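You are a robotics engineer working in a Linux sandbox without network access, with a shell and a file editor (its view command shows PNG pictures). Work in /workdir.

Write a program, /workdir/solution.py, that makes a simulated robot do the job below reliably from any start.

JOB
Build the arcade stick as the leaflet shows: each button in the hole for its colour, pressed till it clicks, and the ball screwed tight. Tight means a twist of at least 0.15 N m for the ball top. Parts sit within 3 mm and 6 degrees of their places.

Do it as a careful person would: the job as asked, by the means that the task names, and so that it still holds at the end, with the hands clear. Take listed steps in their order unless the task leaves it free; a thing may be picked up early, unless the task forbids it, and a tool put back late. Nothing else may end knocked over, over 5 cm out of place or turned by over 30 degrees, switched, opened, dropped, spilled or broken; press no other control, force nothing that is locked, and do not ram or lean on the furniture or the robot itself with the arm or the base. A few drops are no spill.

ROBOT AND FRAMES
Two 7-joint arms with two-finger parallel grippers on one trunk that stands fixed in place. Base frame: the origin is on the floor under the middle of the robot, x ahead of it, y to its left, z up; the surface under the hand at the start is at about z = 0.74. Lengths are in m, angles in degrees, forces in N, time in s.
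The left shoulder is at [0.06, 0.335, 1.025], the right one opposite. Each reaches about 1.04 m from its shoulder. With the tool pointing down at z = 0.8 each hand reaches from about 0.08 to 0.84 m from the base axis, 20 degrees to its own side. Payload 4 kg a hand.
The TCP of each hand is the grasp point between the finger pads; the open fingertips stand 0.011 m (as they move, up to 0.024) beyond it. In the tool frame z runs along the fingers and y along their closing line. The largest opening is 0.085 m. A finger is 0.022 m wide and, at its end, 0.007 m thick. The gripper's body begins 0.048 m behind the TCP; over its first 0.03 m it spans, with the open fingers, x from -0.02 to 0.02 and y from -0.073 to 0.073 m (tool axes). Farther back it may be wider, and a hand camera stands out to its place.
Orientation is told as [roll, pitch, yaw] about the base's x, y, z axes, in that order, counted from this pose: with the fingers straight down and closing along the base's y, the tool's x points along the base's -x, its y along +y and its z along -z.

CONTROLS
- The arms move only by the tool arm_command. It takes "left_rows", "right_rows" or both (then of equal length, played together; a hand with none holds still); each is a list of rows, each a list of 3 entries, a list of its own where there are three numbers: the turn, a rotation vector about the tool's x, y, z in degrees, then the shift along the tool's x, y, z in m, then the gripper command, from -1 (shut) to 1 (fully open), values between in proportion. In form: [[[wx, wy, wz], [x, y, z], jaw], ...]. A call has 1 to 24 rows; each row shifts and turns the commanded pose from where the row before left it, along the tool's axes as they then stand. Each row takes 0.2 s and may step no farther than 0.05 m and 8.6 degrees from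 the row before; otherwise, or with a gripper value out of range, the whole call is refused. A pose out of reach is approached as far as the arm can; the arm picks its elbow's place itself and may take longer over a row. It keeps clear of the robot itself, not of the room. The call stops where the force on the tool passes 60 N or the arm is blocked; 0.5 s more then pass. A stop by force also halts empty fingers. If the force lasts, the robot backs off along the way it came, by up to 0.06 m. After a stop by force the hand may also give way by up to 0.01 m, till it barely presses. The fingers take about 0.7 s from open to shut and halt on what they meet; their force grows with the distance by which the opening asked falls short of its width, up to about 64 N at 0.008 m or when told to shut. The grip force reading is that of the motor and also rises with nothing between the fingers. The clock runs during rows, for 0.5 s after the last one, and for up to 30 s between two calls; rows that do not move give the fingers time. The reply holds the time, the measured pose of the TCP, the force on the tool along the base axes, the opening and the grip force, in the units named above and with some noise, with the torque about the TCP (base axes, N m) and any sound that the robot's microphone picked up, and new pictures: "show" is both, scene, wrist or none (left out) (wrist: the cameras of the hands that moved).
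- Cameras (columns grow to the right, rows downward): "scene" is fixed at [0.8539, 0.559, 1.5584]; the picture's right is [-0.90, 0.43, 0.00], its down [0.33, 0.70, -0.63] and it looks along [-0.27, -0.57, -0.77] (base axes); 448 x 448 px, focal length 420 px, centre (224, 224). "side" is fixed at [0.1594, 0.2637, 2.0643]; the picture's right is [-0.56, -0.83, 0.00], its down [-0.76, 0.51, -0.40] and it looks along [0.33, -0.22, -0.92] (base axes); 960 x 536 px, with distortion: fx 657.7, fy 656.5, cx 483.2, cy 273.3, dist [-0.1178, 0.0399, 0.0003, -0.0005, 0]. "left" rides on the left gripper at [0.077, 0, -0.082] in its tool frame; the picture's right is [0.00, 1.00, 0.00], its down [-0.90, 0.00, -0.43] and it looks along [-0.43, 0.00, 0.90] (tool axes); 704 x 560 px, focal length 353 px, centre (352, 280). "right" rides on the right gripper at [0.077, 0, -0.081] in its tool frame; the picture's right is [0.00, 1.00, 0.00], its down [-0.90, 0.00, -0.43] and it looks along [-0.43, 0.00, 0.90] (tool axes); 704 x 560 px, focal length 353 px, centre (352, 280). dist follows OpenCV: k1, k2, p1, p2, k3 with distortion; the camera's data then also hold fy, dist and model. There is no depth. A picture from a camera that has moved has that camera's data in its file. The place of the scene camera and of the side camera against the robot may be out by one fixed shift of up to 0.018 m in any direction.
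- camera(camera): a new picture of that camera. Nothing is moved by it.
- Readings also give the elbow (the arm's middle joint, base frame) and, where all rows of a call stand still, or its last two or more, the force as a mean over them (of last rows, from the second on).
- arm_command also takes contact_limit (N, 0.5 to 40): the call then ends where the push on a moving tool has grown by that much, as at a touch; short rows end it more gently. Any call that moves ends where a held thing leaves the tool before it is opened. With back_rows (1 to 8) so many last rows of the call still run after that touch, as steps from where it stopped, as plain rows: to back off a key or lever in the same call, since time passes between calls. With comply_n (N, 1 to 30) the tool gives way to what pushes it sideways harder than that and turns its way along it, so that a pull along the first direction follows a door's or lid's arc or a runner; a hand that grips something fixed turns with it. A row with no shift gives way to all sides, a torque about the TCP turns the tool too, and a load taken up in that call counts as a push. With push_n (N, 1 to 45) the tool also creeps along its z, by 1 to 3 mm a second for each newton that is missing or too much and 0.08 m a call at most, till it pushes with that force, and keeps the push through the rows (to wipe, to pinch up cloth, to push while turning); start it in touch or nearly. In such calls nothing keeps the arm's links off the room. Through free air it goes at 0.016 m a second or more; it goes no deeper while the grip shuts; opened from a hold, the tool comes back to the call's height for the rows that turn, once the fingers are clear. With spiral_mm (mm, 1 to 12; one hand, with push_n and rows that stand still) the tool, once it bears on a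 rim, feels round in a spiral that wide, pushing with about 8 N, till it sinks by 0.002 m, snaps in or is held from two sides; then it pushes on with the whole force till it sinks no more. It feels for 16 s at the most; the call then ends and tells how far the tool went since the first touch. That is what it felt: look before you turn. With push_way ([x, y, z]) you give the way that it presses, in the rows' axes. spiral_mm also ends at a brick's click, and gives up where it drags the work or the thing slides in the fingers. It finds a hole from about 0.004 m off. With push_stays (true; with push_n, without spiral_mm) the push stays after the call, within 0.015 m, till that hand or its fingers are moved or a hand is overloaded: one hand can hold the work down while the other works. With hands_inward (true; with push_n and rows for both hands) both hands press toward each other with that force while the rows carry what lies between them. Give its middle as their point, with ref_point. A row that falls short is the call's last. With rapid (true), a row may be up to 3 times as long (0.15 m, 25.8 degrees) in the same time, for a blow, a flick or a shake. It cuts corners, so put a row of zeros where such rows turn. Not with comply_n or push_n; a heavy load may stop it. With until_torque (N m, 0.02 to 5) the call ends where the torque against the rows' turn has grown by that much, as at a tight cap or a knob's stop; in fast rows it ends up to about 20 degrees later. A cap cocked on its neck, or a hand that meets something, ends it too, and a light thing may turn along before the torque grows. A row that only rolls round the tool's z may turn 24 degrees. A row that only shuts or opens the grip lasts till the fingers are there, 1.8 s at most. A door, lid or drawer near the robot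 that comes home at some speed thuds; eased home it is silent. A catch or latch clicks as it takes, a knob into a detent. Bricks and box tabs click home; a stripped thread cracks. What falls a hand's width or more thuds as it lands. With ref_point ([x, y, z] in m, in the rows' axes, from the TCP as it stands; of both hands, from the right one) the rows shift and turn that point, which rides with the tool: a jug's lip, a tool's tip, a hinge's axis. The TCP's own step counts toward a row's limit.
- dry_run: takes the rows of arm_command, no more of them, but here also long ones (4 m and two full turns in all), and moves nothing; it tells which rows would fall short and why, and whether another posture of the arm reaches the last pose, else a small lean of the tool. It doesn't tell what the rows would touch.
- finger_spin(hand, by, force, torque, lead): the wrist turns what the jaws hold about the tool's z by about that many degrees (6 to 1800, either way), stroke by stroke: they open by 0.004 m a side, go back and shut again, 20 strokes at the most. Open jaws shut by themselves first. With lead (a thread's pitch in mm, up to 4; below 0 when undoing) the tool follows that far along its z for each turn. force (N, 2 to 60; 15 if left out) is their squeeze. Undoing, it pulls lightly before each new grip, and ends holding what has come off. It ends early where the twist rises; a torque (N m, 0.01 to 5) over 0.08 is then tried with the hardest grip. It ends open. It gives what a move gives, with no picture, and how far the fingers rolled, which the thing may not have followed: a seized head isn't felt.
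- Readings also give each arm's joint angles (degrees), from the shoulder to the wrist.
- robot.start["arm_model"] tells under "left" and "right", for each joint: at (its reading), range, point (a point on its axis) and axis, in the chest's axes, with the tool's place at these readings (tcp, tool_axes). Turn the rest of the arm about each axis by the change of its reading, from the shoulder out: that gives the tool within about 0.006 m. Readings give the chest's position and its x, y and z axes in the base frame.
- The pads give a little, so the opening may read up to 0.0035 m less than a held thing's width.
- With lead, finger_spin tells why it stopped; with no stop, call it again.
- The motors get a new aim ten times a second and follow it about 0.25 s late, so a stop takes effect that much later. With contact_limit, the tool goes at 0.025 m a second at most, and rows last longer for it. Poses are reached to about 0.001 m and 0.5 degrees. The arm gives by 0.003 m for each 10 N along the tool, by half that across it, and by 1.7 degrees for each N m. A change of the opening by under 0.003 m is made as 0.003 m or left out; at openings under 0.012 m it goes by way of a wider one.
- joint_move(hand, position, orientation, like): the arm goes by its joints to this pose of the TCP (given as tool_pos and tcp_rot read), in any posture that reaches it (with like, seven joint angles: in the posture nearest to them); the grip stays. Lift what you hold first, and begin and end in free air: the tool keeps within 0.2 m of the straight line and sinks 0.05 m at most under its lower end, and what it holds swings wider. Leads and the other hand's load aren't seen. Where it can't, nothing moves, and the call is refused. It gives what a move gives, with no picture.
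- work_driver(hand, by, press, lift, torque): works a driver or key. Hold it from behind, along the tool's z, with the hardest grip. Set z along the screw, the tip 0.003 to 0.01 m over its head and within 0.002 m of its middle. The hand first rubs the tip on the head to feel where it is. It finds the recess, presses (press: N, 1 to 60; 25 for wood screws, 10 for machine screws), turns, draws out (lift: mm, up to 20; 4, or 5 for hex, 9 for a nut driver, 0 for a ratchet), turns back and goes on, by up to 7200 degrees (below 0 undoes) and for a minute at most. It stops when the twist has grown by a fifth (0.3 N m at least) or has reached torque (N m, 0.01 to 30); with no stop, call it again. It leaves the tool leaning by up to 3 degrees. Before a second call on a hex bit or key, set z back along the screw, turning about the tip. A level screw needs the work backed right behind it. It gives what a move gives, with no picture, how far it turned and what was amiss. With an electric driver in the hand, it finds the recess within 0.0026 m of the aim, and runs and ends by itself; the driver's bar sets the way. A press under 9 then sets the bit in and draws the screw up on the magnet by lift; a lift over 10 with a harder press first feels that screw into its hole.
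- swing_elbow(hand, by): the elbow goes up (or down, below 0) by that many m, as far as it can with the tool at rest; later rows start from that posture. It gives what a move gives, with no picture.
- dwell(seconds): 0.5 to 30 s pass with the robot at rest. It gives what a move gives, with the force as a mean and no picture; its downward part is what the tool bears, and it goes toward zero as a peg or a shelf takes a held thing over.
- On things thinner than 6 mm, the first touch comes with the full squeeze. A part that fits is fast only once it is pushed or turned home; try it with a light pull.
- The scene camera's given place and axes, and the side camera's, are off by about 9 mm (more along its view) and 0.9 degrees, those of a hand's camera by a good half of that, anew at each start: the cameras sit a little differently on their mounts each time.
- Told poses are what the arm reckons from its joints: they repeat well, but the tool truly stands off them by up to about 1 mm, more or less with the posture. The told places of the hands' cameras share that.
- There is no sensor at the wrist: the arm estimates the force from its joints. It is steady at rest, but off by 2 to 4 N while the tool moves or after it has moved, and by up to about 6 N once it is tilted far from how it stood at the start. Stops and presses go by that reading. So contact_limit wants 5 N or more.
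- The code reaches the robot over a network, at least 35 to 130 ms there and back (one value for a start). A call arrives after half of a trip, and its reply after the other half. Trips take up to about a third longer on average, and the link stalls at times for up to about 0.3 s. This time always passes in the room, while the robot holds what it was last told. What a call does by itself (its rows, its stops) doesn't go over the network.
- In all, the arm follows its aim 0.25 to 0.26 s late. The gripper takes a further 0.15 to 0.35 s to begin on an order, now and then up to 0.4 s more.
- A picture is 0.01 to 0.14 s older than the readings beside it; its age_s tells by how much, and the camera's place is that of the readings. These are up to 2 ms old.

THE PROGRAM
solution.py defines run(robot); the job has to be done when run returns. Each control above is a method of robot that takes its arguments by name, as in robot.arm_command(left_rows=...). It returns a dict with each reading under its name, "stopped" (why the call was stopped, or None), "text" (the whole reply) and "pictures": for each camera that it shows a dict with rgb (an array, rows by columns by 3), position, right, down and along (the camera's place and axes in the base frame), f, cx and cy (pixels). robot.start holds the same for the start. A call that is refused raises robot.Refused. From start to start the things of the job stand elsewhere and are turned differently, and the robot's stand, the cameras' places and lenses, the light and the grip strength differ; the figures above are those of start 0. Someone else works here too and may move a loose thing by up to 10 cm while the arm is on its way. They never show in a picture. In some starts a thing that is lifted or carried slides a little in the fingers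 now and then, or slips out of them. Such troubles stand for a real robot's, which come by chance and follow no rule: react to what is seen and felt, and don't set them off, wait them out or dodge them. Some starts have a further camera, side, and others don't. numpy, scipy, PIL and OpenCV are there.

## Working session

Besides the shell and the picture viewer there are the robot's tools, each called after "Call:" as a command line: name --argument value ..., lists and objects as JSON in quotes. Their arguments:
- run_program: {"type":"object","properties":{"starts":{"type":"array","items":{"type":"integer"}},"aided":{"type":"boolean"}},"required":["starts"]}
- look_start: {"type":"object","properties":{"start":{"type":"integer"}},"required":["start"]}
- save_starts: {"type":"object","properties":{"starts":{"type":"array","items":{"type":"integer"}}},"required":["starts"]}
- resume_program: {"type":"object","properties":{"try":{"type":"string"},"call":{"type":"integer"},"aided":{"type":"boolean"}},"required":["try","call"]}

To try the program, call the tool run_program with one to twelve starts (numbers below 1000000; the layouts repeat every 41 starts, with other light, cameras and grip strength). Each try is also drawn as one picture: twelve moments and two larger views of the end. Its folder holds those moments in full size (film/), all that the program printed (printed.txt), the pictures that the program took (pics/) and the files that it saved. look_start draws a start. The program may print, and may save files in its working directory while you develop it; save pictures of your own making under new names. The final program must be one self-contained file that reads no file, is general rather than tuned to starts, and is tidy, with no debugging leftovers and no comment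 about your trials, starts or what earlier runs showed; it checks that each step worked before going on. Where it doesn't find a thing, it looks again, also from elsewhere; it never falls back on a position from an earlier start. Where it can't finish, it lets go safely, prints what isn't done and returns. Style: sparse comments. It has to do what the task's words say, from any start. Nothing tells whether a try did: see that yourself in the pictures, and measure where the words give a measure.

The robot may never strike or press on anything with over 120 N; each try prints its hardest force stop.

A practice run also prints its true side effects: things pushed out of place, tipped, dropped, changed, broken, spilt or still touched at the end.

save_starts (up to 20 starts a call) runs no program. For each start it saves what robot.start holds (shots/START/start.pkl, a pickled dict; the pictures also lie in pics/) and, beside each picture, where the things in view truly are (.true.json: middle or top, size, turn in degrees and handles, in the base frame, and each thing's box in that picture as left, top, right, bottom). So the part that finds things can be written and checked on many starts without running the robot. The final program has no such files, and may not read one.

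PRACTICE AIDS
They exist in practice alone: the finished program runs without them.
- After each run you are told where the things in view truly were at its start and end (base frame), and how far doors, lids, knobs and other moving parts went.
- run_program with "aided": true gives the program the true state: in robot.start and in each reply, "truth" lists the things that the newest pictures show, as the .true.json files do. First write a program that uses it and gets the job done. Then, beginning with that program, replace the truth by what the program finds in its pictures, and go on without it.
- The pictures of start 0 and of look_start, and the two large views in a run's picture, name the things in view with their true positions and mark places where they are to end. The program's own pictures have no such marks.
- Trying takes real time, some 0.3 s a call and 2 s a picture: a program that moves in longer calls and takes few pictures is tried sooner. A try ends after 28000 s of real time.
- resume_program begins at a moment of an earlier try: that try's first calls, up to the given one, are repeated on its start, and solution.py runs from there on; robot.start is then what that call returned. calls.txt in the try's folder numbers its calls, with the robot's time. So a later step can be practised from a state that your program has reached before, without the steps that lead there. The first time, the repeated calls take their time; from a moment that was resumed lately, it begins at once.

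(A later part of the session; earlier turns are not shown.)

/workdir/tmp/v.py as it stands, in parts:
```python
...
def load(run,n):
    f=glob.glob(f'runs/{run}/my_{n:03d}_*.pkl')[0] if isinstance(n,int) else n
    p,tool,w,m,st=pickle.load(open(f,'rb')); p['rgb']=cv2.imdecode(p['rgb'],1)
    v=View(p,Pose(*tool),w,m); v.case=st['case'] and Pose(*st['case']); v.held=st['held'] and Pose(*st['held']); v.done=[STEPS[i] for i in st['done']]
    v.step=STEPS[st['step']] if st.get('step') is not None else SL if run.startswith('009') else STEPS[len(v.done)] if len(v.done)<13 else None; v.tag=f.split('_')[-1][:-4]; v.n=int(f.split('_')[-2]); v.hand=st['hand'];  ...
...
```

Call:
run_program --starts '[1008,1016,1041,1046,1082,1085,1000,1005,2024,3107,5555,77777]'

```text
start 1008: the program ran to its end; ended at 840 s after 645 calls; force stops 0; side effects: none; picture: runs/039_start1008/film.png
truly, at the start (base frame, m): arcade stick middle [0.687, 0.015, 0.785], turned -87.0 degrees; shaft sleeve middle [0.72, 0.354, 0.757], turned 94.0 degrees; dust washer middle [0.724, 0.294, 0.757], turned 94.0 degrees; arcade button middle [0.665, -0.355, 0.758], turned 90.0 degrees; arcade button middle [0.656, -0.213, 0.758], turned 86.0 degrees; arcade button middle [0.731, -0.342, 0.758], turned 94.0 degrees; arcade button middle [0.598, -0.257, 0.758], turned 4.0 degrees; arcade button middle [0.6, -0.355, 0.758], turned 90.0 degrees; arcade button middle [0.665, -0.29, 0.758], turned 90.0 degrees; arcade button middle [0.726, -0.216, 0.758], turned 146.0 degrees; arcade button middle [0.744, -0.286, 0.758], turned -51.0 degrees; small arcade button middle [0.64, 0.351, 0.758], turned 94.0 degrees; small arcade button middle [0.727, 0.241, 0.758], turned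 -137.0 degrees; ball top middle [0.649, 0.301, 0.76], turned -24.0 degrees; bottom letter boxes door middle [0.597, -0.606, 1.07], turned to 0.0 degrees (shut 0.0, open 105.0); network plug middle [0.616, -0.438, 0.746], turned 90.0 degrees
truly, at the end (base frame, m): arcade stick middle [0.687, 0.015, 0.785], turned -87.0 degrees; shaft sleeve middle [0.67, 0.102, 0.808], turned 67.0 degrees; dust washer middle [0.67, 0.102, 0.796], turned 77.0 degrees; arcade button middle [0.67, -0.047, 0.791], turned 73.0 degrees; arcade button middle [0.707, -0.013, 0.791], turned 73.0 degrees; arcade button middle [0.652, 0.021, 0.791], turned 125.0 degrees; arcade button middle [0.705, -0.085, 0.791], turned -44.0 degrees; arcade button middle [0.709, -0.049, 0.791], turned 69.0 degrees; arcade button middle [0.667, -0.011, 0.791], turned 16.0 degrees; arcade button middle [0.691, 0.019, 0.791], turned 164.0 degrees; arcade button middle [0.666, -0.084, 0.791], turned -82.0 degrees; small arcade button middle [0.754, 0.137, 0.791], turned 62.0 degrees; small arcade button middle [0.756, 0.097, 0.791], turned -150.0 degrees; ball top middle [0.67, 0.102, 0.838], turned -71.0 degrees; bottom letter boxes door middle [0.597, -0.606, 1.07], turned to 0.0 degrees (shut 0.0, open 105.0); network plug middle [0.616, -0.438, 0.746], turned 90.0 degrees
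truly, parts that move: bottom letter boxes door turns from 0 (shut) to 105 (open) degrees: 0 at the start, 0 to 0 on the way, 0 at the end

start 1016: the program ran to its end; ended at 838 s after 666 calls; force stops 0; side effects: none; picture: runs/039_start1016/film.png
truly, at the start (base frame, m): arcade stick middle [0.603, 0.009, 0.785], turned -146.0 degrees; shaft sleeve middle [0.645, 0.355, 0.757], turned 90.0 degrees; dust washer middle [0.645, 0.295, 0.757], turned 90.0 degrees; arcade button middle [0.637, -0.373, 0.758], turned 15.0 degrees; arcade button middle [0.55, -0.225, 0.758], turned 90.0 degrees; arcade button middle [0.661, -0.3, 0.758], turned -176.0 degrees; arcade button middle [0.55, -0.29, 0.758], turned 90.0 degrees; arcade button middle [0.572, -0.372, 0.758], turned 41.0 degrees; arcade button middle [0.67, -0.235, 0.758], turned 118.0 degrees; arcade button middle [0.615, -0.225, 0.758], turned 90.0 degrees; arcade button middle [0.691, -0.367, 0.758], turned -10.0 degrees; small arcade button middle [0.565, 0.358, 0.758], turned 90.0 degrees; small arcade button middle [0.67, 0.241, 0.758], turned -15.0 degrees; ball top middle [0.605, 0.215, 0.761], turned 2.0 degrees; bottom letter boxes door middle [0.547, -0.606, 1.07], turned to 0.0 degrees (shut 0.0, open 105.0); network plug middle [0.566, -0.438, 0.746], turned 90.0 degrees
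truly, at the end (base frame, m): arcade stick middle [0.603, 0.009, 0.785], turned -146.0 degrees; shaft sleeve middle [0.67, 0.068, 0.808], turned 64.0 degrees; dust washer middle [0.67, 0.068, 0.796], turned 68.0 degrees; arcade button middle [0.541, -0.007, 0.791], turned 30.0 degrees; arcade button middle [0.589, -0.022, 0.791], turned 109.0 degrees; arcade button middle [0.559, -0.042, 0.791], turned -147.0 degrees; arcade button middle [0.525, -0.057, 0.791], turned 115.0 degrees; arcade button middle [0.59, 0.043, 0.791], turned 46.0 degrees; arcade button middle [0.571, 0.013, 0.791], turned 144.0 degrees; arcade button middle [0.609, 0.008, 0.791], turned 112.0 degrees; arcade button middle [0.507, -0.022, 0.791], turned 3.0 degrees; small arcade button middle [0.742, 0.013, 0.791], turned 60.0 degrees; small arcade button middle [0.709, -0.009, 0.791], turned -35.0 degrees; ball top middle [0.67, 0.068, 0.838], turned -37.0 degrees; bottom letter boxes door middle [0.547, -0.606, 1.07], turned to 0.0 degrees (shut 0.0, open 105.0); network plug middle [0.566, -0.438, 0.746], turned 90.0 degrees
truly, parts that move: bottom letter boxes door turns from 0 (shut) to 105 (open) degrees: 0 at the start, 0 to 0 on the way, 0 at the end

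start 1041: the program ran to its end; ended at 864 s after 656 calls; force stops 0; side effects: none; picture: runs/039_start1041/film.png
truly, at the start (base frame, m): arcade stick middle [0.569, -0.003, 0.785], turned -157.0 degrees; shaft sleeve middle [0.659, 0.357, 0.757], turned 88.0 degrees; dust washer middle [0.656, 0.298, 0.757], turned 88.0 degrees; arcade button middle [0.693, -0.35, 0.758], turned 114.0 degrees; arcade button middle [0.55, -0.225, 0.758], turned 90.0 degrees; arcade button middle [0.68, -0.225, 0.758], turned 90.0 degrees; arcade button middle [0.55, -0.29, 0.758], turned 90.0 degrees; arcade button middle [0.566, -0.359, 0.758], turned -143.0 degrees; arcade button middle [0.615, -0.29, 0.758], turned 90.0 degrees; arcade button middle [0.615, -0.225, 0.758], turned 90.0 degrees; arcade button middle [0.634, -0.359, 0.758], turned -179.0 degrees; small arcade button middle [0.579, 0.364, 0.758], turned 88.0 degrees; small arcade button middle [0.577, 0.308, 0.758], turned 88.0 degrees; ball top middle [0.581, 0.254, 0.76], turned -168.0 degrees; bottom letter boxes door middle [0.547, -0.606, 1.07], turned to 0.0 degrees (shut 0.0, open 105.0); network plug middle [0.566, -0.438, 0.746], turned 90.0 degrees
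truly, at the end (base frame, m): arcade stick middle [0.569, -0.003, 0.785], turned -157.0 degrees; shaft sleeve middle [0.645, 0.043, 0.808], turned 61.0 degrees; dust washer middle [0.645, 0.043, 0.796], turned 66.0 degrees; arcade button middle [0.505, -0.008, 0.791], turned 151.0 degrees; arcade button middle [0.549, -0.031, 0.791], turned 109.0 degrees; arcade button middle [0.563, 0.032, 0.791], turned 132.0 degrees; arcade button middle [0.481, -0.054, 0.791], turned 118.0 degrees; arcade button middle [0.516, -0.045, 0.791], turned -111.0 degrees; arcade button middle [0.538, 0.006, 0.791], turned 117.0 degrees; arcade button middle [0.574, -0.005, 0.791], turned 109.0 degrees; arcade button middle [0.469, -0.017, 0.791], turned -139.0 degrees; small arcade button middle [0.707, -0.025, 0.791], turned 55.0 degrees; small arcade button middle [0.67, -0.041, 0.791], turned 50.0 degrees; ball top middle [0.645, 0.042, 0.838], turned 148.0 degrees; bottom letter boxes door middle [0.547, -0.606, 1.07], turned to 0.0 degrees (shut 0.0, open 105.0); network plug middle [0.566, -0.438, 0.746], turned 90.0 degrees
truly, parts that move: bottom letter boxes door turns from 0 (shut) to 105 (open) degrees: 0 at the start, 0 to 0 on the way, 0 at the end
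The red button in hole 4: it is no longer where it was.

start 1046: the program ran to its end; ended at 856 s after 648 calls; force stops 0; side effects: none; picture: runs/039_start1046/film.png
truly, at the start (base frame, m): arcade stick middle [0.564, 0.004, 0.785], turned 85.0 degrees; shaft sleeve middle [0.645, 0.355, 0.757], turned 90.0 degrees; dust washer middle [0.645, 0.295, 0.757], turned 90.0 degrees; arcade button middle [0.633, -0.349, 0.758], turned 90.0 degrees; arcade button middle [0.55, -0.225, 0.758], turned 90.0 degrees; arcade button middle [0.68, -0.225, 0.758], turned 90.0 degrees; arcade button middle [0.556, -0.284, 0.758], turned -164.0 degrees; arcade button middle [0.55, -0.355, 0.758], turned 90.0 degrees; arcade button middle [0.615, -0.29, 0.758], turned 90.0 degrees; arcade button middle [0.615, -0.225, 0.758], turned 90.0 degrees; arcade button middle [0.682, -0.355, 0.758], turned -104.0 degrees; small arcade button middle [0.565, 0.358, 0.758], turned 90.0 degrees; small arcade button middle [0.556, 0.313, 0.758], turned -160.0 degrees; ball top middle [0.651, 0.215, 0.761], turned 179.0 degrees; bottom letter boxes door middle [0.547, -0.606, 1.07], turned to 0.0 degrees (shut 0.0, open 105.0); button tray middle [0.615, -0.29, 0.744], turned -90.0 degrees
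truly, at the end (base frame, m): arcade stick middle [0.564, 0.004, 0.785], turned 85.0 degrees; shaft sleeve middle [0.569, -0.085, 0.808], turned 35.0 degrees; dust washer middle [0.569, -0.086, 0.796], turned 53.0 degrees; arcade button middle [0.59, 0.063, 0.791], turned 66.0 degrees; arcade button middle [0.548, 0.034, 0.791], turned 60.0 degrees; arcade button middle [0.598, -0.007, 0.791], turned 111.0 degrees; arcade button middle [0.587, 0.027, 0.791], turned -164.0 degrees; arcade button middle [0.552, 0.07, 0.791], turned 53.0 degrees; arcade button middle [0.561, 0.106, 0.791], turned 42.0 degrees; arcade button middle [0.559, 0.0, 0.791], turned 111.0 degrees; arcade button middle [0.599, 0.098, 0.791], turned -137.0 degrees; small arcade button middle [0.48, -0.107, 0.791], turned 41.0 degrees; small arcade button middle [0.483, -0.067, 0.791], turned 160.0 degrees; ball top middle [0.568, -0.085, 0.838], turned 121.0 degrees; bottom letter boxes door middle [0.547, -0.606, 1.07], turned to 0.0 degrees (shut 0.0, open 105.0); network plug middle [0.566, -0.438, 0.746], turned 90.0 degrees
truly, parts that move: bottom letter boxes door turns from 0 (shut) to 105 (open) degrees: 0 at the start, 0 to 0 on the way, 0 at the end

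start 1082: the program ran to its end; ended at 836 s after 656 calls; force stops 0; side effects: none; picture: runs/039_start1082/film.png
truly, at the start (base frame, m): arcade stick middle [0.569, -0.003, 0.785], turned -157.0 degrees; shaft sleeve middle [0.659, 0.357, 0.757], turned 88.0 degrees; dust washer middle [0.656, 0.298, 0.757], turned 88.0 degrees; arcade button middle [0.693, -0.35, 0.758], turned 114.0 degrees; arcade button middle [0.55, -0.225, 0.758], turned 90.0 degrees; arcade button middle [0.68, -0.225, 0.758], turned 90.0 degrees; arcade button middle [0.55, -0.29, 0.758], turned 90.0 degrees; arcade button middle [0.566, -0.359, 0.758], turned -143.0 degrees; arcade button middle [0.615, -0.29, 0.758], turned 90.0 degrees; arcade button middle [0.615, -0.225, 0.758], turned 90.0 degrees; arcade button middle [0.634, -0.359, 0.758], turned -179.0 degrees; small arcade button middle [0.579, 0.364, 0.758], turned 88.0 degrees; small arcade button middle [0.577, 0.308, 0.758], turned 88.0 degrees; ball top middle [0.581, 0.254, 0.76], turned -168.0 degrees; bottom letter boxes door middle [0.547, -0.606, 1.07], turned to 0.0 degrees (shut 0.0, open 105.0); lever parts tray middle [0.617, 0.304, 0.75], turned -92.0 degrees
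truly, at the end (base frame, m): arcade stick middle [0.569, -0.003, 0.785], turned -157.0 degrees; shaft sleeve middle [0.645, 0.043, 0.808], turned 64.0 degrees; dust washer middle [0.645, 0.042, 0.796], turned 65.0 degrees; arcade button middle [0.505, -0.008, 0.791], turned 152.0 degrees; arcade button middle [0.549, -0.031, 0.791], turned 109.0 degrees; arcade button middle [0.563, 0.032, 0.791], turned 123.0 degrees; arcade button middle [0.538, 0.006, 0.791], turned 121.0 degrees; arcade button middle [0.516, -0.045, 0.791], turned -108.0 degrees; arcade button middle [0.481, -0.054, 0.791], turned 119.0 degrees; arcade button middle [0.574, -0.005, 0.791], turned 112.0 degrees; arcade button middle [0.469, -0.017, 0.791], turned -139.0 degrees; small arcade button middle [0.707, -0.025, 0.791], turned 54.0 degrees; small arcade button middle [0.67, -0.041, 0.791], turned 63.0 degrees; ball top middle [0.645, 0.042, 0.838], turned 143.0 degrees; bottom letter boxes door middle [0.547, -0.606, 1.07], turned to 0.0 degrees (shut 0.0, open 105.0); network plug middle [0.566, -0.438, 0.746], turned 90.0 degrees
truly, parts that move: bottom letter boxes door turns from 0 (shut) to 105 (open) degrees: 0 at the start, 0 to 0 on the way, 0 at the end
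The green button in hole 5: it is no longer where it was.

start 1085: the program ran to its end; ended at 812 s after 649 calls; force stops 0; side effects: none; picture: runs/039_start1085/film.png
truly, at the start (base frame, m): arcade stick middle [0.643, -0.033, 0.785], turned 9.0 degrees; shaft sleeve middle [0.705, 0.31, 0.757], turned 97.0 degrees; dust washer middle [0.712, 0.25, 0.757], turned 97.0 degrees; arcade button middle [0.684, -0.427, 0.758], turned 11.0 degrees; arcade button middle [0.6, -0.275, 0.758], turned 90.0 degrees; arcade button middle [0.687, -0.265, 0.758], turned 153.0 degrees; arcade button middle [0.6, -0.34, 0.758], turned 90.0 degrees; arcade button middle [0.6, -0.405, 0.758], turned 90.0 degrees; arcade button middle [0.665, -0.34, 0.758], turned 90.0 degrees; arcade button middle [0.754, -0.394, 0.758], turned 71.0 degrees; arcade button middle [0.73, -0.34, 0.758], turned 90.0 degrees; small arcade button middle [0.625, 0.303, 0.758], turned 97.0 degrees; small arcade button middle [0.666, 0.252, 0.758], turned -85.0 degrees; ball top middle [0.684, 0.184, 0.76], turned 19.0 degrees; bottom letter boxes door middle [0.597, -0.656, 1.07], turned to 0.0 degrees (shut 0.0, open 105.0); button tray middle [0.665, -0.34, 0.744], turned -90.0 degrees
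truly, at the end (base frame, m): arcade stick middle [0.643, -0.033, 0.785], turned 9.0 degrees; shaft sleeve middle [0.559, -0.06, 0.808], turned 49.0 degrees; dust washer middle [0.559, -0.06, 0.796], turned 64.0 degrees; arcade button middle [0.707, -0.044, 0.791], turned 44.0 degrees; arcade button middle [0.743, -0.044, 0.791], turned 111.0 degrees; arcade button middle [0.704, -0.005, 0.791], turned 176.0 degrees; arcade button middle [0.671, -0.05, 0.791], turned 166.0 degrees; arcade button middle [0.641, -0.069, 0.791], turned 122.0 degrees; arcade button middle [0.741, -0.005, 0.791], turned 117.0 degrees; arcade button middle [0.639, -0.03, 0.791], turned 104.0 degrees; arcade button middle [0.669, -0.011, 0.791], turned 125.0 degrees; small arcade button middle [0.515, 0.02, 0.791], turned 66.0 degrees; small arcade button middle [0.554, 0.027, 0.791], turned -109.0 degrees; ball top middle [0.558, -0.06, 0.838], turned -39.0 degrees; teal t-shirt middle [0.679, 0.483, 0.781], its own corners (two of the hem, then the upper outer ends) [[0.744, 0.483, 0.746], [0.683, 0.481, 0.746], [0.645, 0.577, 0.746], [0.73, 0.402, 0.746]], the middle of its top edge [0.604, 0.512, 0.751], 18% lying open; network plug middle [0.616, -0.488, 0.746], turned 90.0 degrees
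truly, parts that move: bottom letter boxes door turns from 0 (shut) to 105 (open) degrees: 0 at the start, 0 to 0 on the way, 0 at the end
The yellow button in hole 2: it is no longer where it was.

start 1000: the program ran to its end; ended at 835 s after 639 calls; force stops 0; side effects: none; picture: runs/039_start1000/film.png
truly, at the start (base frame, m): arcade stick middle [0.569, -0.004, 0.785], turned -157.0 degrees; shaft sleeve middle [0.659, 0.357, 0.757], turned 88.0 degrees; dust washer middle [0.657, 0.297, 0.757], turned 88.0 degrees; arcade button middle [0.693, -0.35, 0.758], turned 114.0 degrees; arcade button middle [0.55, -0.225, 0.758], turned 90.0 degrees; arcade button middle [0.68, -0.225, 0.758], turned 90.0 degrees; arcade button middle [0.55, -0.29, 0.758], turned 90.0 degrees; arcade button middle [0.566, -0.359, 0.758], turned -143.0 degrees; arcade button middle [0.615, -0.29, 0.758], turned 90.0 degrees; arcade button middle [0.615, -0.225, 0.758], turned 90.0 degrees; arcade button middle [0.634, -0.359, 0.758], turned -179.0 degrees; small arcade button middle [0.579, 0.364, 0.758], turned 88.0 degrees; small arcade button middle [0.577, 0.308, 0.758], turned 88.0 degrees; ball top middle [0.581, 0.254, 0.76], turned -168.0 degrees; button tray middle [0.615, -0.29, 0.744], turned -90.0 degrees; bottom letter boxes door middle [0.547, -0.606, 1.07], turned to 0.0 degrees (shut 0.0, open 105.0)
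truly, at the end (base frame, m): arcade stick middle [0.569, -0.004, 0.785], turned -157.0 degrees; shaft sleeve middle [0.646, 0.042, 0.808], turned 64.0 degrees; dust washer middle [0.646, 0.042, 0.796], turned 66.0 degrees; arcade button middle [0.505, -0.008, 0.791], turned 150.0 degrees; arcade button middle [0.469, -0.017, 0.791], turned 116.0 degrees; arcade button middle [0.516, -0.046, 0.791], turned 112.0 degrees; arcade button middle [0.538, 0.006, 0.791], turned 120.0 degrees; arcade button middle [0.563, 0.032, 0.791], turned -104.0 degrees; arcade button middle [0.481, -0.054, 0.791], turned 119.0 degrees; arcade button middle [0.574, -0.006, 0.791], turned 112.0 degrees; arcade button middle [0.55, -0.031, 0.791], turned -145.0 degrees; small arcade button middle [0.707, -0.025, 0.791], turned 54.0 degrees; small arcade button middle [0.67, -0.041, 0.791], turned 51.0 degrees; ball top middle [0.645, 0.042, 0.838], turned 140.0 degrees; bottom letter boxes door middle [0.547, -0.606, 1.07], turned to 0.0 degrees (shut 0.0, open 105.0); network plug middle [0.566, -0.438, 0.746], turned 90.0 degrees
truly, parts that move: bottom letter boxes door turns from 0 (shut) to 105 (open) degrees: 0 at the start, 0 to 0 on the way, 0 at the end

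start 1005: the program ran to its end; ended at 816 s after 646 calls; force stops 0; side effects: none; picture: runs/039_start1005/film.png
truly, at the start (base frame, m): arcade stick middle [0.564, 0.004, 0.785], turned 85.0 degrees; shaft sleeve middle [0.645, 0.355, 0.757], turned 90.0 degrees; dust washer middle [0.645, 0.295, 0.757], turned 90.0 degrees; arcade button middle [0.633, -0.349, 0.758], turned 90.0 degrees; arcade button middle [0.55, -0.225, 0.758], turned 90.0 degrees; arcade button middle [0.68, -0.225, 0.758], turned 90.0 degrees; arcade button middle [0.556, -0.284, 0.758], turned -164.0 degrees; arcade button middle [0.55, -0.355, 0.758], turned 90.0 degrees; arcade button middle [0.615, -0.29, 0.758], turned 90.0 degrees; arcade button middle [0.615, -0.225, 0.758], turned 90.0 degrees; arcade button middle [0.682, -0.355, 0.758], turned -104.0 degrees; small arcade button middle [0.565, 0.358, 0.758], turned 90.0 degrees; small arcade button middle [0.556, 0.313, 0.758], turned -160.0 degrees; ball top middle [0.651, 0.215, 0.761], turned 179.0 degrees; bottom letter boxes door middle [0.547, -0.606, 1.07], turned to 0.0 degrees (shut 0.0, open 105.0); network plug middle [0.566, -0.438, 0.746], turned 90.0 degrees
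truly, at the end (base frame, m): arcade stick middle [0.564, 0.004, 0.785], turned 85.0 degrees; shaft sleeve middle [0.568, -0.085, 0.808], turned 52.0 degrees; dust washer middle [0.569, -0.086, 0.796], turned 53.0 degrees; arcade button middle [0.559, 0.0, 0.791], turned 127.0 degrees; arcade button middle [0.548, 0.034, 0.791], turned 60.0 degrees; arcade button middle [0.598, -0.007, 0.791], turned 111.0 degrees; arcade button middle [0.587, 0.027, 0.791], turned -160.0 degrees; arcade button middle [0.552, 0.07, 0.791], turned 53.0 degrees; arcade button middle [0.561, 0.105, 0.791], turned 35.0 degrees; arcade button middle [0.59, 0.063, 0.791], turned 50.0 degrees; arcade button middle [0.599, 0.098, 0.791], turned -138.0 degrees; small arcade button middle [0.48, -0.107, 0.791], turned 42.0 degrees; small arcade button middle [0.483, -0.068, 0.791], turned 161.0 degrees; ball top middle [0.568, -0.085, 0.838], turned 120.0 degrees; bottom letter boxes door middle [0.547, -0.606, 1.07], turned to 0.0 degrees (shut 0.0, open 105.0); network plug middle [0.566, -0.438, 0.746], turned 90.0 degrees
truly, parts that move: bottom letter boxes door turns from 0 (shut) to 105 (open) degrees: 0 at the start, 0 to 0 on the way, 0 at the end

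start 2024: the program ran to its end; ended at 828 s after 655 calls; force stops 0; side effects: none; picture: runs/039_start2024/film.png
truly, at the start (base frame, m): arcade stick middle [0.615, -0.003, 0.785], turned -169.0 degrees; shaft sleeve middle [0.675, 0.351, 0.757], turned 83.0 degrees; dust washer middle [0.668, 0.291, 0.757], turned 83.0 degrees; arcade button middle [0.609, -0.337, 0.758], turned 142.0 degrees; arcade button middle [0.55, -0.225, 0.758], turned 90.0 degrees; arcade button middle [0.68, -0.225, 0.758], turned 90.0 degrees; arcade button middle [0.55, -0.29, 0.758], turned 90.0 degrees; arcade button middle [0.55, -0.355, 0.758], turned 90.0 degrees; arcade button middle [0.699, -0.301, 0.758], turned 165.0 degrees; arcade button middle [0.615, -0.225, 0.758], turned 90.0 degrees; arcade button middle [0.701, -0.374, 0.758], turned -169.0 degrees; small arcade button middle [0.596, 0.363, 0.758], turned 83.0 degrees; small arcade button middle [0.613, 0.301, 0.758], turned -109.0 degrees; ball top middle [0.586, 0.251, 0.76], turned -112.0 degrees; button tray middle [0.615, -0.29, 0.744], turned -90.0 degrees; lever parts tray middle [0.629, 0.301, 0.75], turned -97.0 degrees
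truly, at the end (base frame, m): arcade stick middle [0.616, -0.003, 0.785], turned -169.0 degrees; shaft sleeve middle [0.699, 0.026, 0.808], turned 63.0 degrees; dust washer middle [0.699, 0.025, 0.796], turned 62.0 degrees; arcade button middle [0.62, -0.007, 0.791], turned 173.0 degrees; arcade button middle [0.591, -0.027, 0.791], turned 108.0 degrees; arcade button middle [0.617, 0.032, 0.791], turned 109.0 degrees; arcade button middle [0.519, -0.035, 0.791], turned 118.0 degrees; arcade button middle [0.555, -0.034, 0.791], turned 125.0 degrees; arcade button middle [0.587, 0.012, 0.791], turned -170.0 degrees; arcade button middle [0.552, 0.005, 0.791], turned 110.0 degrees; arcade button middle [0.515, 0.004, 0.791], turned -140.0 degrees; small arcade button middle [0.746, -0.053, 0.791], turned 50.0 degrees; small arcade button middle [0.707, -0.061, 0.791], turned -138.0 degrees; ball top middle [0.7, 0.025, 0.838], turned -166.0 degrees; bottom letter boxes door middle [0.547, -0.606, 1.07], turned to 0.0 degrees (shut 0.0, open 105.0); network plug middle [0.566, -0.438, 0.746], turned 90.0 degrees
truly, parts that move: bottom letter boxes door turns from 0 (shut) to 105 (open) degrees: 0 at the start, 0 to 0 on the way, 0 at the end

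start 3107: the program ran to its end; ended at 846 s after 649 calls; force stops 0; side effects: none; picture: runs/039_start3107/film.png
truly, at the start (base frame, m): arcade stick middle [0.603, 0.009, 0.785], turned -146.0 degrees; shaft sleeve middle [0.645, 0.355, 0.757], turned 90.0 degrees; dust washer middle [0.645, 0.295, 0.757], turned 90.0 degrees; arcade button middle [0.637, -0.373, 0.758], turned 15.0 degrees; arcade button middle [0.55, -0.225, 0.758], turned 90.0 degrees; arcade button middle [0.661, -0.3, 0.758], turned -176.0 degrees; arcade button middle [0.55, -0.29, 0.758], turned 90.0 degrees; arcade button middle [0.572, -0.372, 0.758], turned 41.0 degrees; arcade button middle [0.67, -0.235, 0.758], turned 118.0 degrees; arcade button middle [0.615, -0.225, 0.758], turned 90.0 degrees; arcade button middle [0.691, -0.367, 0.758], turned -10.0 degrees; small arcade button middle [0.565, 0.358, 0.758], turned 90.0 degrees; small arcade button middle [0.67, 0.241, 0.758], turned -15.0 degrees; ball top middle [0.605, 0.215, 0.761], turned 2.0 degrees; bottom letter boxes door middle [0.547, -0.606, 1.07], turned to 0.0 degrees (shut 0.0, open 105.0); network plug middle [0.566, -0.438, 0.746], turned 90.0 degrees
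truly, at the end (base frame, m): arcade stick middle [0.603, 0.009, 0.785], turned -147.0 degrees; shaft sleeve middle [0.67, 0.068, 0.808], turned 63.0 degrees; dust washer middle [0.67, 0.068, 0.796], turned 69.0 degrees; arcade button middle [0.541, -0.007, 0.791], turned 25.0 degrees; arcade button middle [0.589, -0.022, 0.791], turned 110.0 degrees; arcade button middle [0.59, 0.043, 0.791], turned -179.0 degrees; arcade button middle [0.571, 0.013, 0.791], turned 115.0 degrees; arcade button middle [0.559, -0.042, 0.791], turned 76.0 degrees; arcade button middle [0.525, -0.057, 0.791], turned 140.0 degrees; arcade button middle [0.609, 0.008, 0.791], turned 111.0 degrees; arcade button middle [0.507, -0.022, 0.791], turned 3.0 degrees; small arcade button middle [0.742, 0.013, 0.791], turned 59.0 degrees; small arcade button middle [0.709, -0.009, 0.791], turned -35.0 degrees; ball top middle [0.67, 0.068, 0.838], turned -38.0 degrees; bottom letter boxes door middle [0.547, -0.606, 1.07], turned to 0.0 degrees (shut 0.0, open 105.0); network plug middle [0.566, -0.438, 0.746], turned 90.0 degrees
truly, parts that move: bottom letter boxes door turns from 0 (shut) to 105 (open) degrees: 0 at the start, 0 to 0 on the way, 0 at the end

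start 5555: the program ran to its end; ended at 995 s after 789 calls; force stops 0; side effects: none; picture: runs/039_start5555/film.png
truly, at the start (base frame, m): arcade stick middle [0.588, 0.062, 0.785], turned -83.0 degrees; shaft sleeve middle [0.645, 0.405, 0.757], turned 90.0 degrees; dust washer middle [0.645, 0.345, 0.757], turned 90.0 degrees; arcade button middle [0.631, -0.282, 0.758], turned 37.0 degrees; arcade button middle [0.55, -0.175, 0.758], turned 90.0 degrees; arcade button middle [0.689, -0.163, 0.758], turned -70.0 degrees; arcade button middle [0.55, -0.24, 0.758], turned 90.0 degrees; arcade button middle [0.552, -0.327, 0.758], turned -156.0 degrees; arcade button middle [0.696, -0.295, 0.758], turned 7.0 degrees; arcade button middle [0.625, -0.156, 0.758], turned 7.0 degrees; arcade button middle [0.599, -0.223, 0.758], turned 174.0 degrees; small arcade button middle [0.565, 0.408, 0.758], turned 90.0 degrees; small arcade button middle [0.675, 0.286, 0.758], turned 115.0 degrees; ball top middle [0.583, 0.339, 0.76], turned 127.0 degrees; button tray middle [0.615, -0.24, 0.744], turned -90.0 degrees; network plug middle [0.566, -0.388, 0.746], turned 90.0 degrees
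truly, at the end (base frame, m): arcade stick middle [0.587, 0.062, 0.785], turned -83.0 degrees; shaft sleeve middle [0.565, 0.148, 0.808], turned 68.0 degrees; dust washer middle [0.565, 0.148, 0.796], turned 69.0 degrees; arcade button middle [0.591, 0.066, 0.791], turned 72.0 degrees; arcade button middle [0.572, -0.038, 0.791], turned 52.0 degrees; arcade button middle [0.552, 0.066, 0.791], turned -44.0 degrees; arcade button middle [0.57, 0.035, 0.791], turned 15.0 degrees; arcade button middle [0.613, 0.0, 0.791], turned 49.0 degrees; arcade button middle [0.612, -0.037, 0.791], turned -29.0 degrees; arcade button middle [0.574, -0.001, 0.791], turned -28.0 degrees; arcade button middle [0.609, 0.035, 0.791], turned 158.0 degrees; small arcade button middle [0.647, 0.188, 0.791], turned 69.0 degrees; small arcade button middle [0.651, 0.148, 0.791], turned 102.0 degrees; ball top middle [0.565, 0.148, 0.838], turned 71.0 degrees; bottom letter boxes door middle [0.547, -0.556, 1.07], turned to 0.0 degrees (shut 0.0, open 105.0); network plug middle [0.566, -0.388, 0.746], turned 90.0 degrees
truly, parts that move: bottom letter boxes door turns from 0 (shut) to 105 (open) degrees: 0 at the start, 0 to 0 on the way, 0 at the end
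The white small button in hole 9: it is no longer where it was.
The green button in hole 3: the right arm was stopped: stopped in row 9 (right hand): the held thing left the tool; the commanded pose is now the measured one.

start 77777: the program ran to its end; ended at 897 s after 676 calls; force stops 0; side effects: none; picture: runs/039_start77777/film.png
truly, at the start (base frame, m): arcade stick middle [0.602, 0.032, 0.785], turned 15.0 degrees; shaft sleeve middle [0.657, 0.409, 0.757], turned 90.0 degrees; dust washer middle [0.657, 0.349, 0.757], turned 90.0 degrees; arcade button middle [0.607, -0.298, 0.758], turned -103.0 degrees; arcade button middle [0.55, -0.175, 0.758], turned 90.0 degrees; arcade button middle [0.681, -0.162, 0.758], turned -158.0 degrees; arcade button middle [0.55, -0.24, 0.758], turned 90.0 degrees; arcade button middle [0.55, -0.305, 0.758], turned 90.0 degrees; arcade button middle [0.618, -0.209, 0.758], turned -133.0 degrees; arcade button middle [0.683, -0.313, 0.758], turned -15.0 degrees; arcade button middle [0.68, -0.24, 0.758], turned 90.0 degrees; small arcade button middle [0.577, 0.412, 0.758], turned 90.0 degrees; small arcade button middle [0.619, 0.276, 0.758], turned 9.0 degrees; ball top middle [0.682, 0.293, 0.76], turned 7.0 degrees; bottom letter boxes door middle [0.547, -0.556, 1.07], turned to 0.0 degrees (shut 0.0, open 105.0); network plug middle [0.566, -0.388, 0.746], turned 90.0 degrees
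truly, at the end (base frame, m): arcade stick middle [0.602, 0.032, 0.785], turned 15.0 degrees; shaft sleeve middle [0.52, -0.001, 0.808], turned 53.0 degrees; dust washer middle [0.52, -0.001, 0.796], turned 52.0 degrees; arcade button middle [0.667, 0.027, 0.791], turned 1.0 degrees; arcade button middle [0.626, 0.057, 0.791], turned 107.0 degrees; arcade button middle [0.603, -0.004, 0.791], turned -142.0 degrees; arcade button middle [0.632, 0.018, 0.791], turned 110.0 degrees; arcade button middle [0.661, 0.066, 0.791], turned 120.0 degrees; arcade button middle [0.697, 0.069, 0.791], turned -118.0 degrees; arcade button middle [0.597, 0.035, 0.791], turned 17.0 degrees; arcade button middle [0.703, 0.031, 0.791], turned 109.0 degrees; small arcade button middle [0.47, 0.074, 0.791], turned 50.0 degrees; small arcade button middle [0.508, 0.084, 0.791], turned -16.0 degrees; ball top middle [0.52, -0.001, 0.838], turned -56.0 degrees; bottom letter boxes door middle [0.547, -0.556, 1.07], turned to 0.0 degrees (shut 0.0, open 105.0); network plug middle [0.566, -0.388, 0.746], turned 90.0 degrees
truly, parts that move: bottom letter boxes door turns from 0 (shut) to 105 (open) degrees: 0 at the start, 0 to 0 on the way, 0 at the end
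The blue button in hole 1: it is no longer where it was.
```

```bash
cd /workdir
cat > tmp/lastpics.py <<'E'
import sys,glob,cv2,numpy as np
run=sys.argv[1]
tiles=[]
for d in sorted(glob.glob(f'runs/{run}_start*')):
    f=sorted(glob.glob(d+'/pics/*_left.png'))[-1]
    im=cv2.imread(f); im=cv2.resize(im,(470,374),interpolation=cv2.INTER_AREA)
    cv2.putText(im,d.split('start')[1],(5,22),0,0.8,(0,255,255),2)
    tiles.append(im)
while len(tiles)%4: tiles.append(np.zeros_like(tiles[0]))
cv2.imwrite('tmp/a.png',np.vstack([np.hstack(tiles[i:i+4]) for i in range(0,len(tiles),4)]))
E
python tmp/lastpics.py 039; ls runs/039_start5555 runs/039_start5555/film
```

```text
runs/039_start5555:
calls.txt
film
film.png
pics
printed.txt
solution.py

runs/039_start5555/film:
00_0s.png
01_35s.png
02_84s.png
03_120s.png
04_166s.png
05_232s.png
06_360s.png
07_499s.png
08_615s.png
09_722s.png
10_889s.png
11_995s.png
```

View /workdir/tmp/a.png

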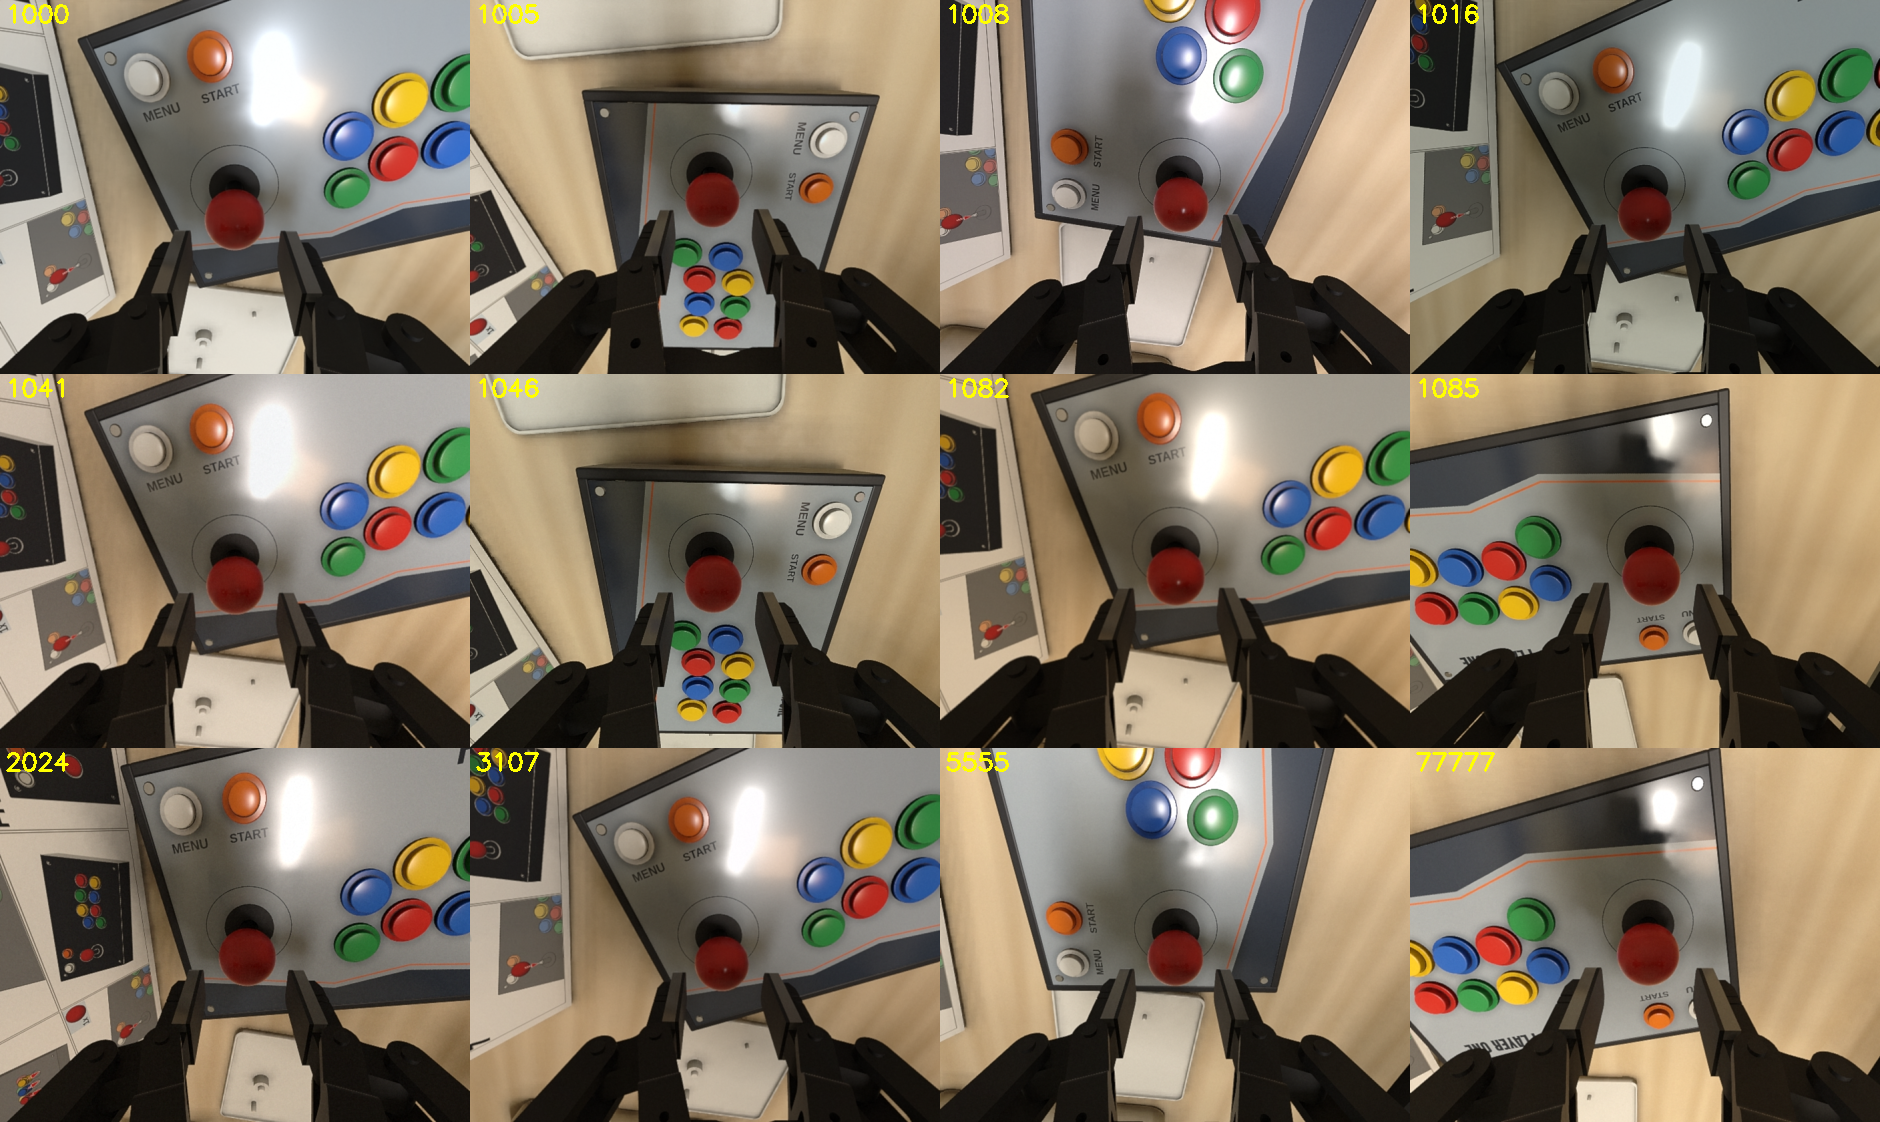

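```bash
cd /workdir; sed -i "s/_left.png'))\[-1\]/_'+(sys.argv[2] if len(sys.argv)>2 else 'left')+'.png'))[-1]/" tmp/lastpics.py; python tmp/lastpics.py 039 right; ls tmp | grep -i "leaf"; ls runs/039_start5555/pics | head -20; ls runs/039_start5555/pics | wc -l; ls shots | wc -l; cat shots/1000/pics/000_scene.true.json 2>/dev/null | head -c 1500
```

```text
000_left.json
000_left.png
000_right.json
000_right.png
000_scene.json
000_scene.png
000_side.json
000_side.png
009_left.json
009_left.png
014_left.json
014_left.png
018_left.json
018_left.png
021_left.json
021_left.png
025_left.json
025_left.png
029_left.json
029_left.png
280
140
{"time_s": 0.0, "things": [{"name": "arcade stick", "centre": [0.569, -0.004, 0.785], "size": [0.3, 0.21, 0.091], "yaw": -157.0, "tilt": 0, "foot_top_z": [0.74, 0.831], "box": [105, 118, 298, 295]}, {"name": "shaft sleeve", "centre": [0.659, 0.357, 0.757], "size": [0.013, 0.013, 0.027], "yaw": 88.0, "tilt": 0, "foot_top_z": [0.744, 0.771], "box": [181, 59, 187, 73]}, {"name": "dust washer", "centre": [0.657, 0.297, 0.757], "size": [0.038, 0.036, 0.002], "yaw": 88.0, "tilt": 0, "foot_top_z": [0.756, 0.758], "box": [183, 78, 201, 91]}, {"name": "arcade button", "centre": [0.693, -0.35, 0.758], "size": [0.033, 0.033, 0.027], "yaw": 114.0, "tilt": 0, "foot_top_z": [0.744, 0.771], "box": [336, 341, 359, 365]}, {"name": "arcade button", "centre": [0.55, -0.225, 0.758], "size": [0.033, 0.033, 0.027], "yaw": 90.0, "tilt": 0, "foot_top_z": [0.744, 0.771], "box": [222, 301, 242, 324]}, {"name": "arcade button", "centre": [0.68, -0.225, 0.758], "size": [0.033, 0.033, 0.027], "yaw": 90.0, "tilt": 0, "foot_top_z": [0.744, 0.771], "box": [296, 277, 316, 298]}, {"name": "arcade button", "centre": [0.55, -0.29, 0.758], "size": [0.033, 0.033, 0.027], "yaw":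 90.0, "tilt": 0, "foot_top_z": [0.744, 0.771], "box": [236, 337, 258, 361]}, {"name": "arcade button", "centre": [0.566, -0.359, 0.758], "size": [0.033, 0.033, 0.027], "yaw": -143.0, "tilt": 0, "foot_top_z": [0.744, 0.771], "box": [263, 375, 285, 399]}, {"name": "arcade button", "centre": [0.615, -0.29, 0.758], "size": [0.033, 0.033, 0.027
```

View /workdir/tmp/a.png

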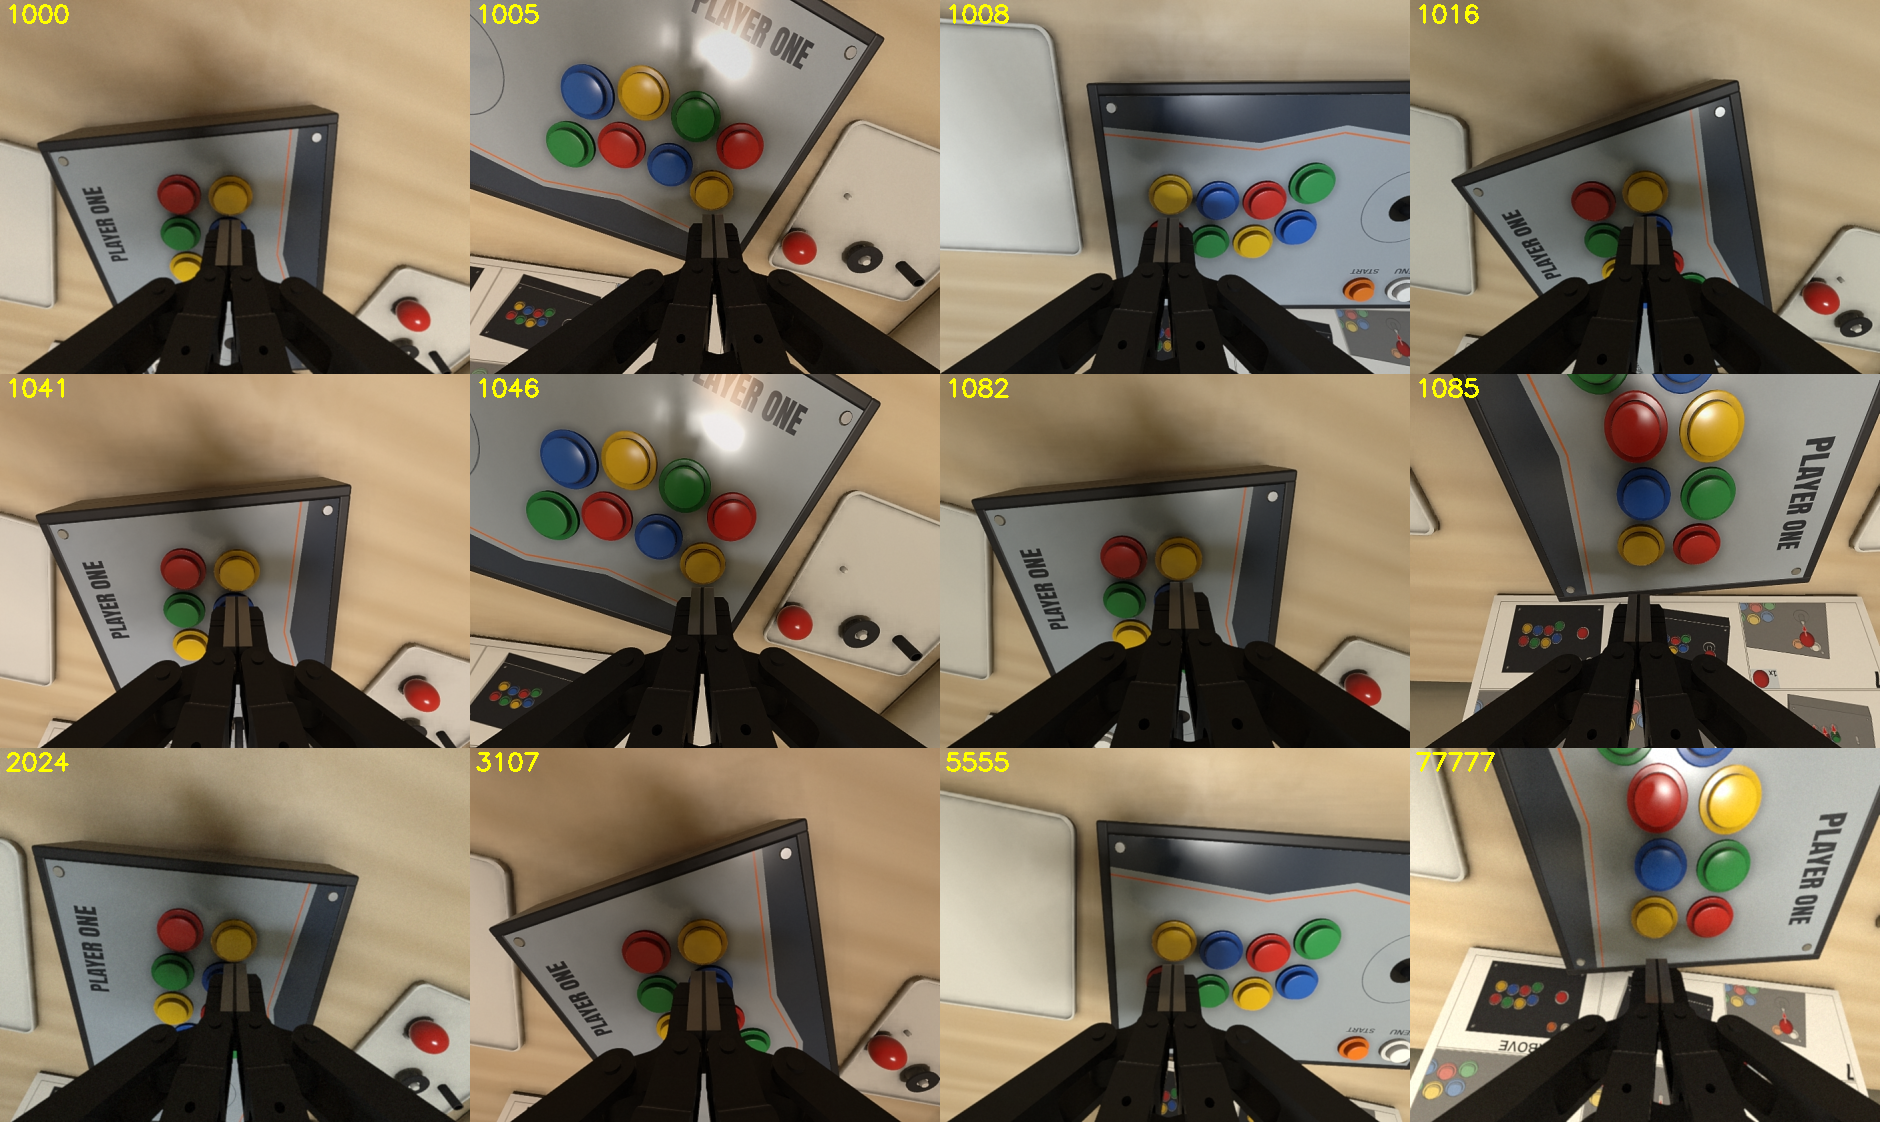

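```bash
cd /workdir; cat runs/039_start5555/pics/009_left.json; echo; cat > tmp/leaf.py <<'E'
import sys,glob,cv2,json,numpy as np
def rect(f,xs,ys,z=0.741):
    c=json.load(open(f[:-4]+'.json')); im=cv2.imread(f)
    X,Y=np.meshgrid(xs,ys,indexing='ij'); P=np.stack([X,Y,np.full_like(X,z)],-1)-np.array(c['position'])
    d=P@np.array(c['along']); u=c['cx']+c['f']*(P@np.array(c['right']))/d; v=c['cy']+c['f']*(P@np.array(c['down']))/d
    u[d<0.02]=-9
    return cv2.remap(im,u.astype('f4'),v.astype('f4'),cv2.INTER_LINEAR)
if __name__=='__main__':
    xs=np.arange(1.15,0.68,-0.001); ys=np.arange(0.3,-0.3,-0.001)
    fs=sorted(glob.glob('runs/039_start5555/pics/*_left.png'))[:9]
    t=[rect(f,xs,ys) for f in fs]
    cv2.imwrite('tmp/a.png',np.vstack([np.hstack(t[i:i+3]) for i in range(0,9,3)]))
E
python tmp/leaf.py
```

```text
{"position": [0.537, 0.0489, 1.1187], "right": [-0.1575, 0.9864, -0.0469], "down": [0.8543, 0.16, 0.4946], "along": [0.4954, 0.0379, -0.8679], "f": 353.0, "cx": 352.0, "cy": 280.0, "age_s": 0.109}
```

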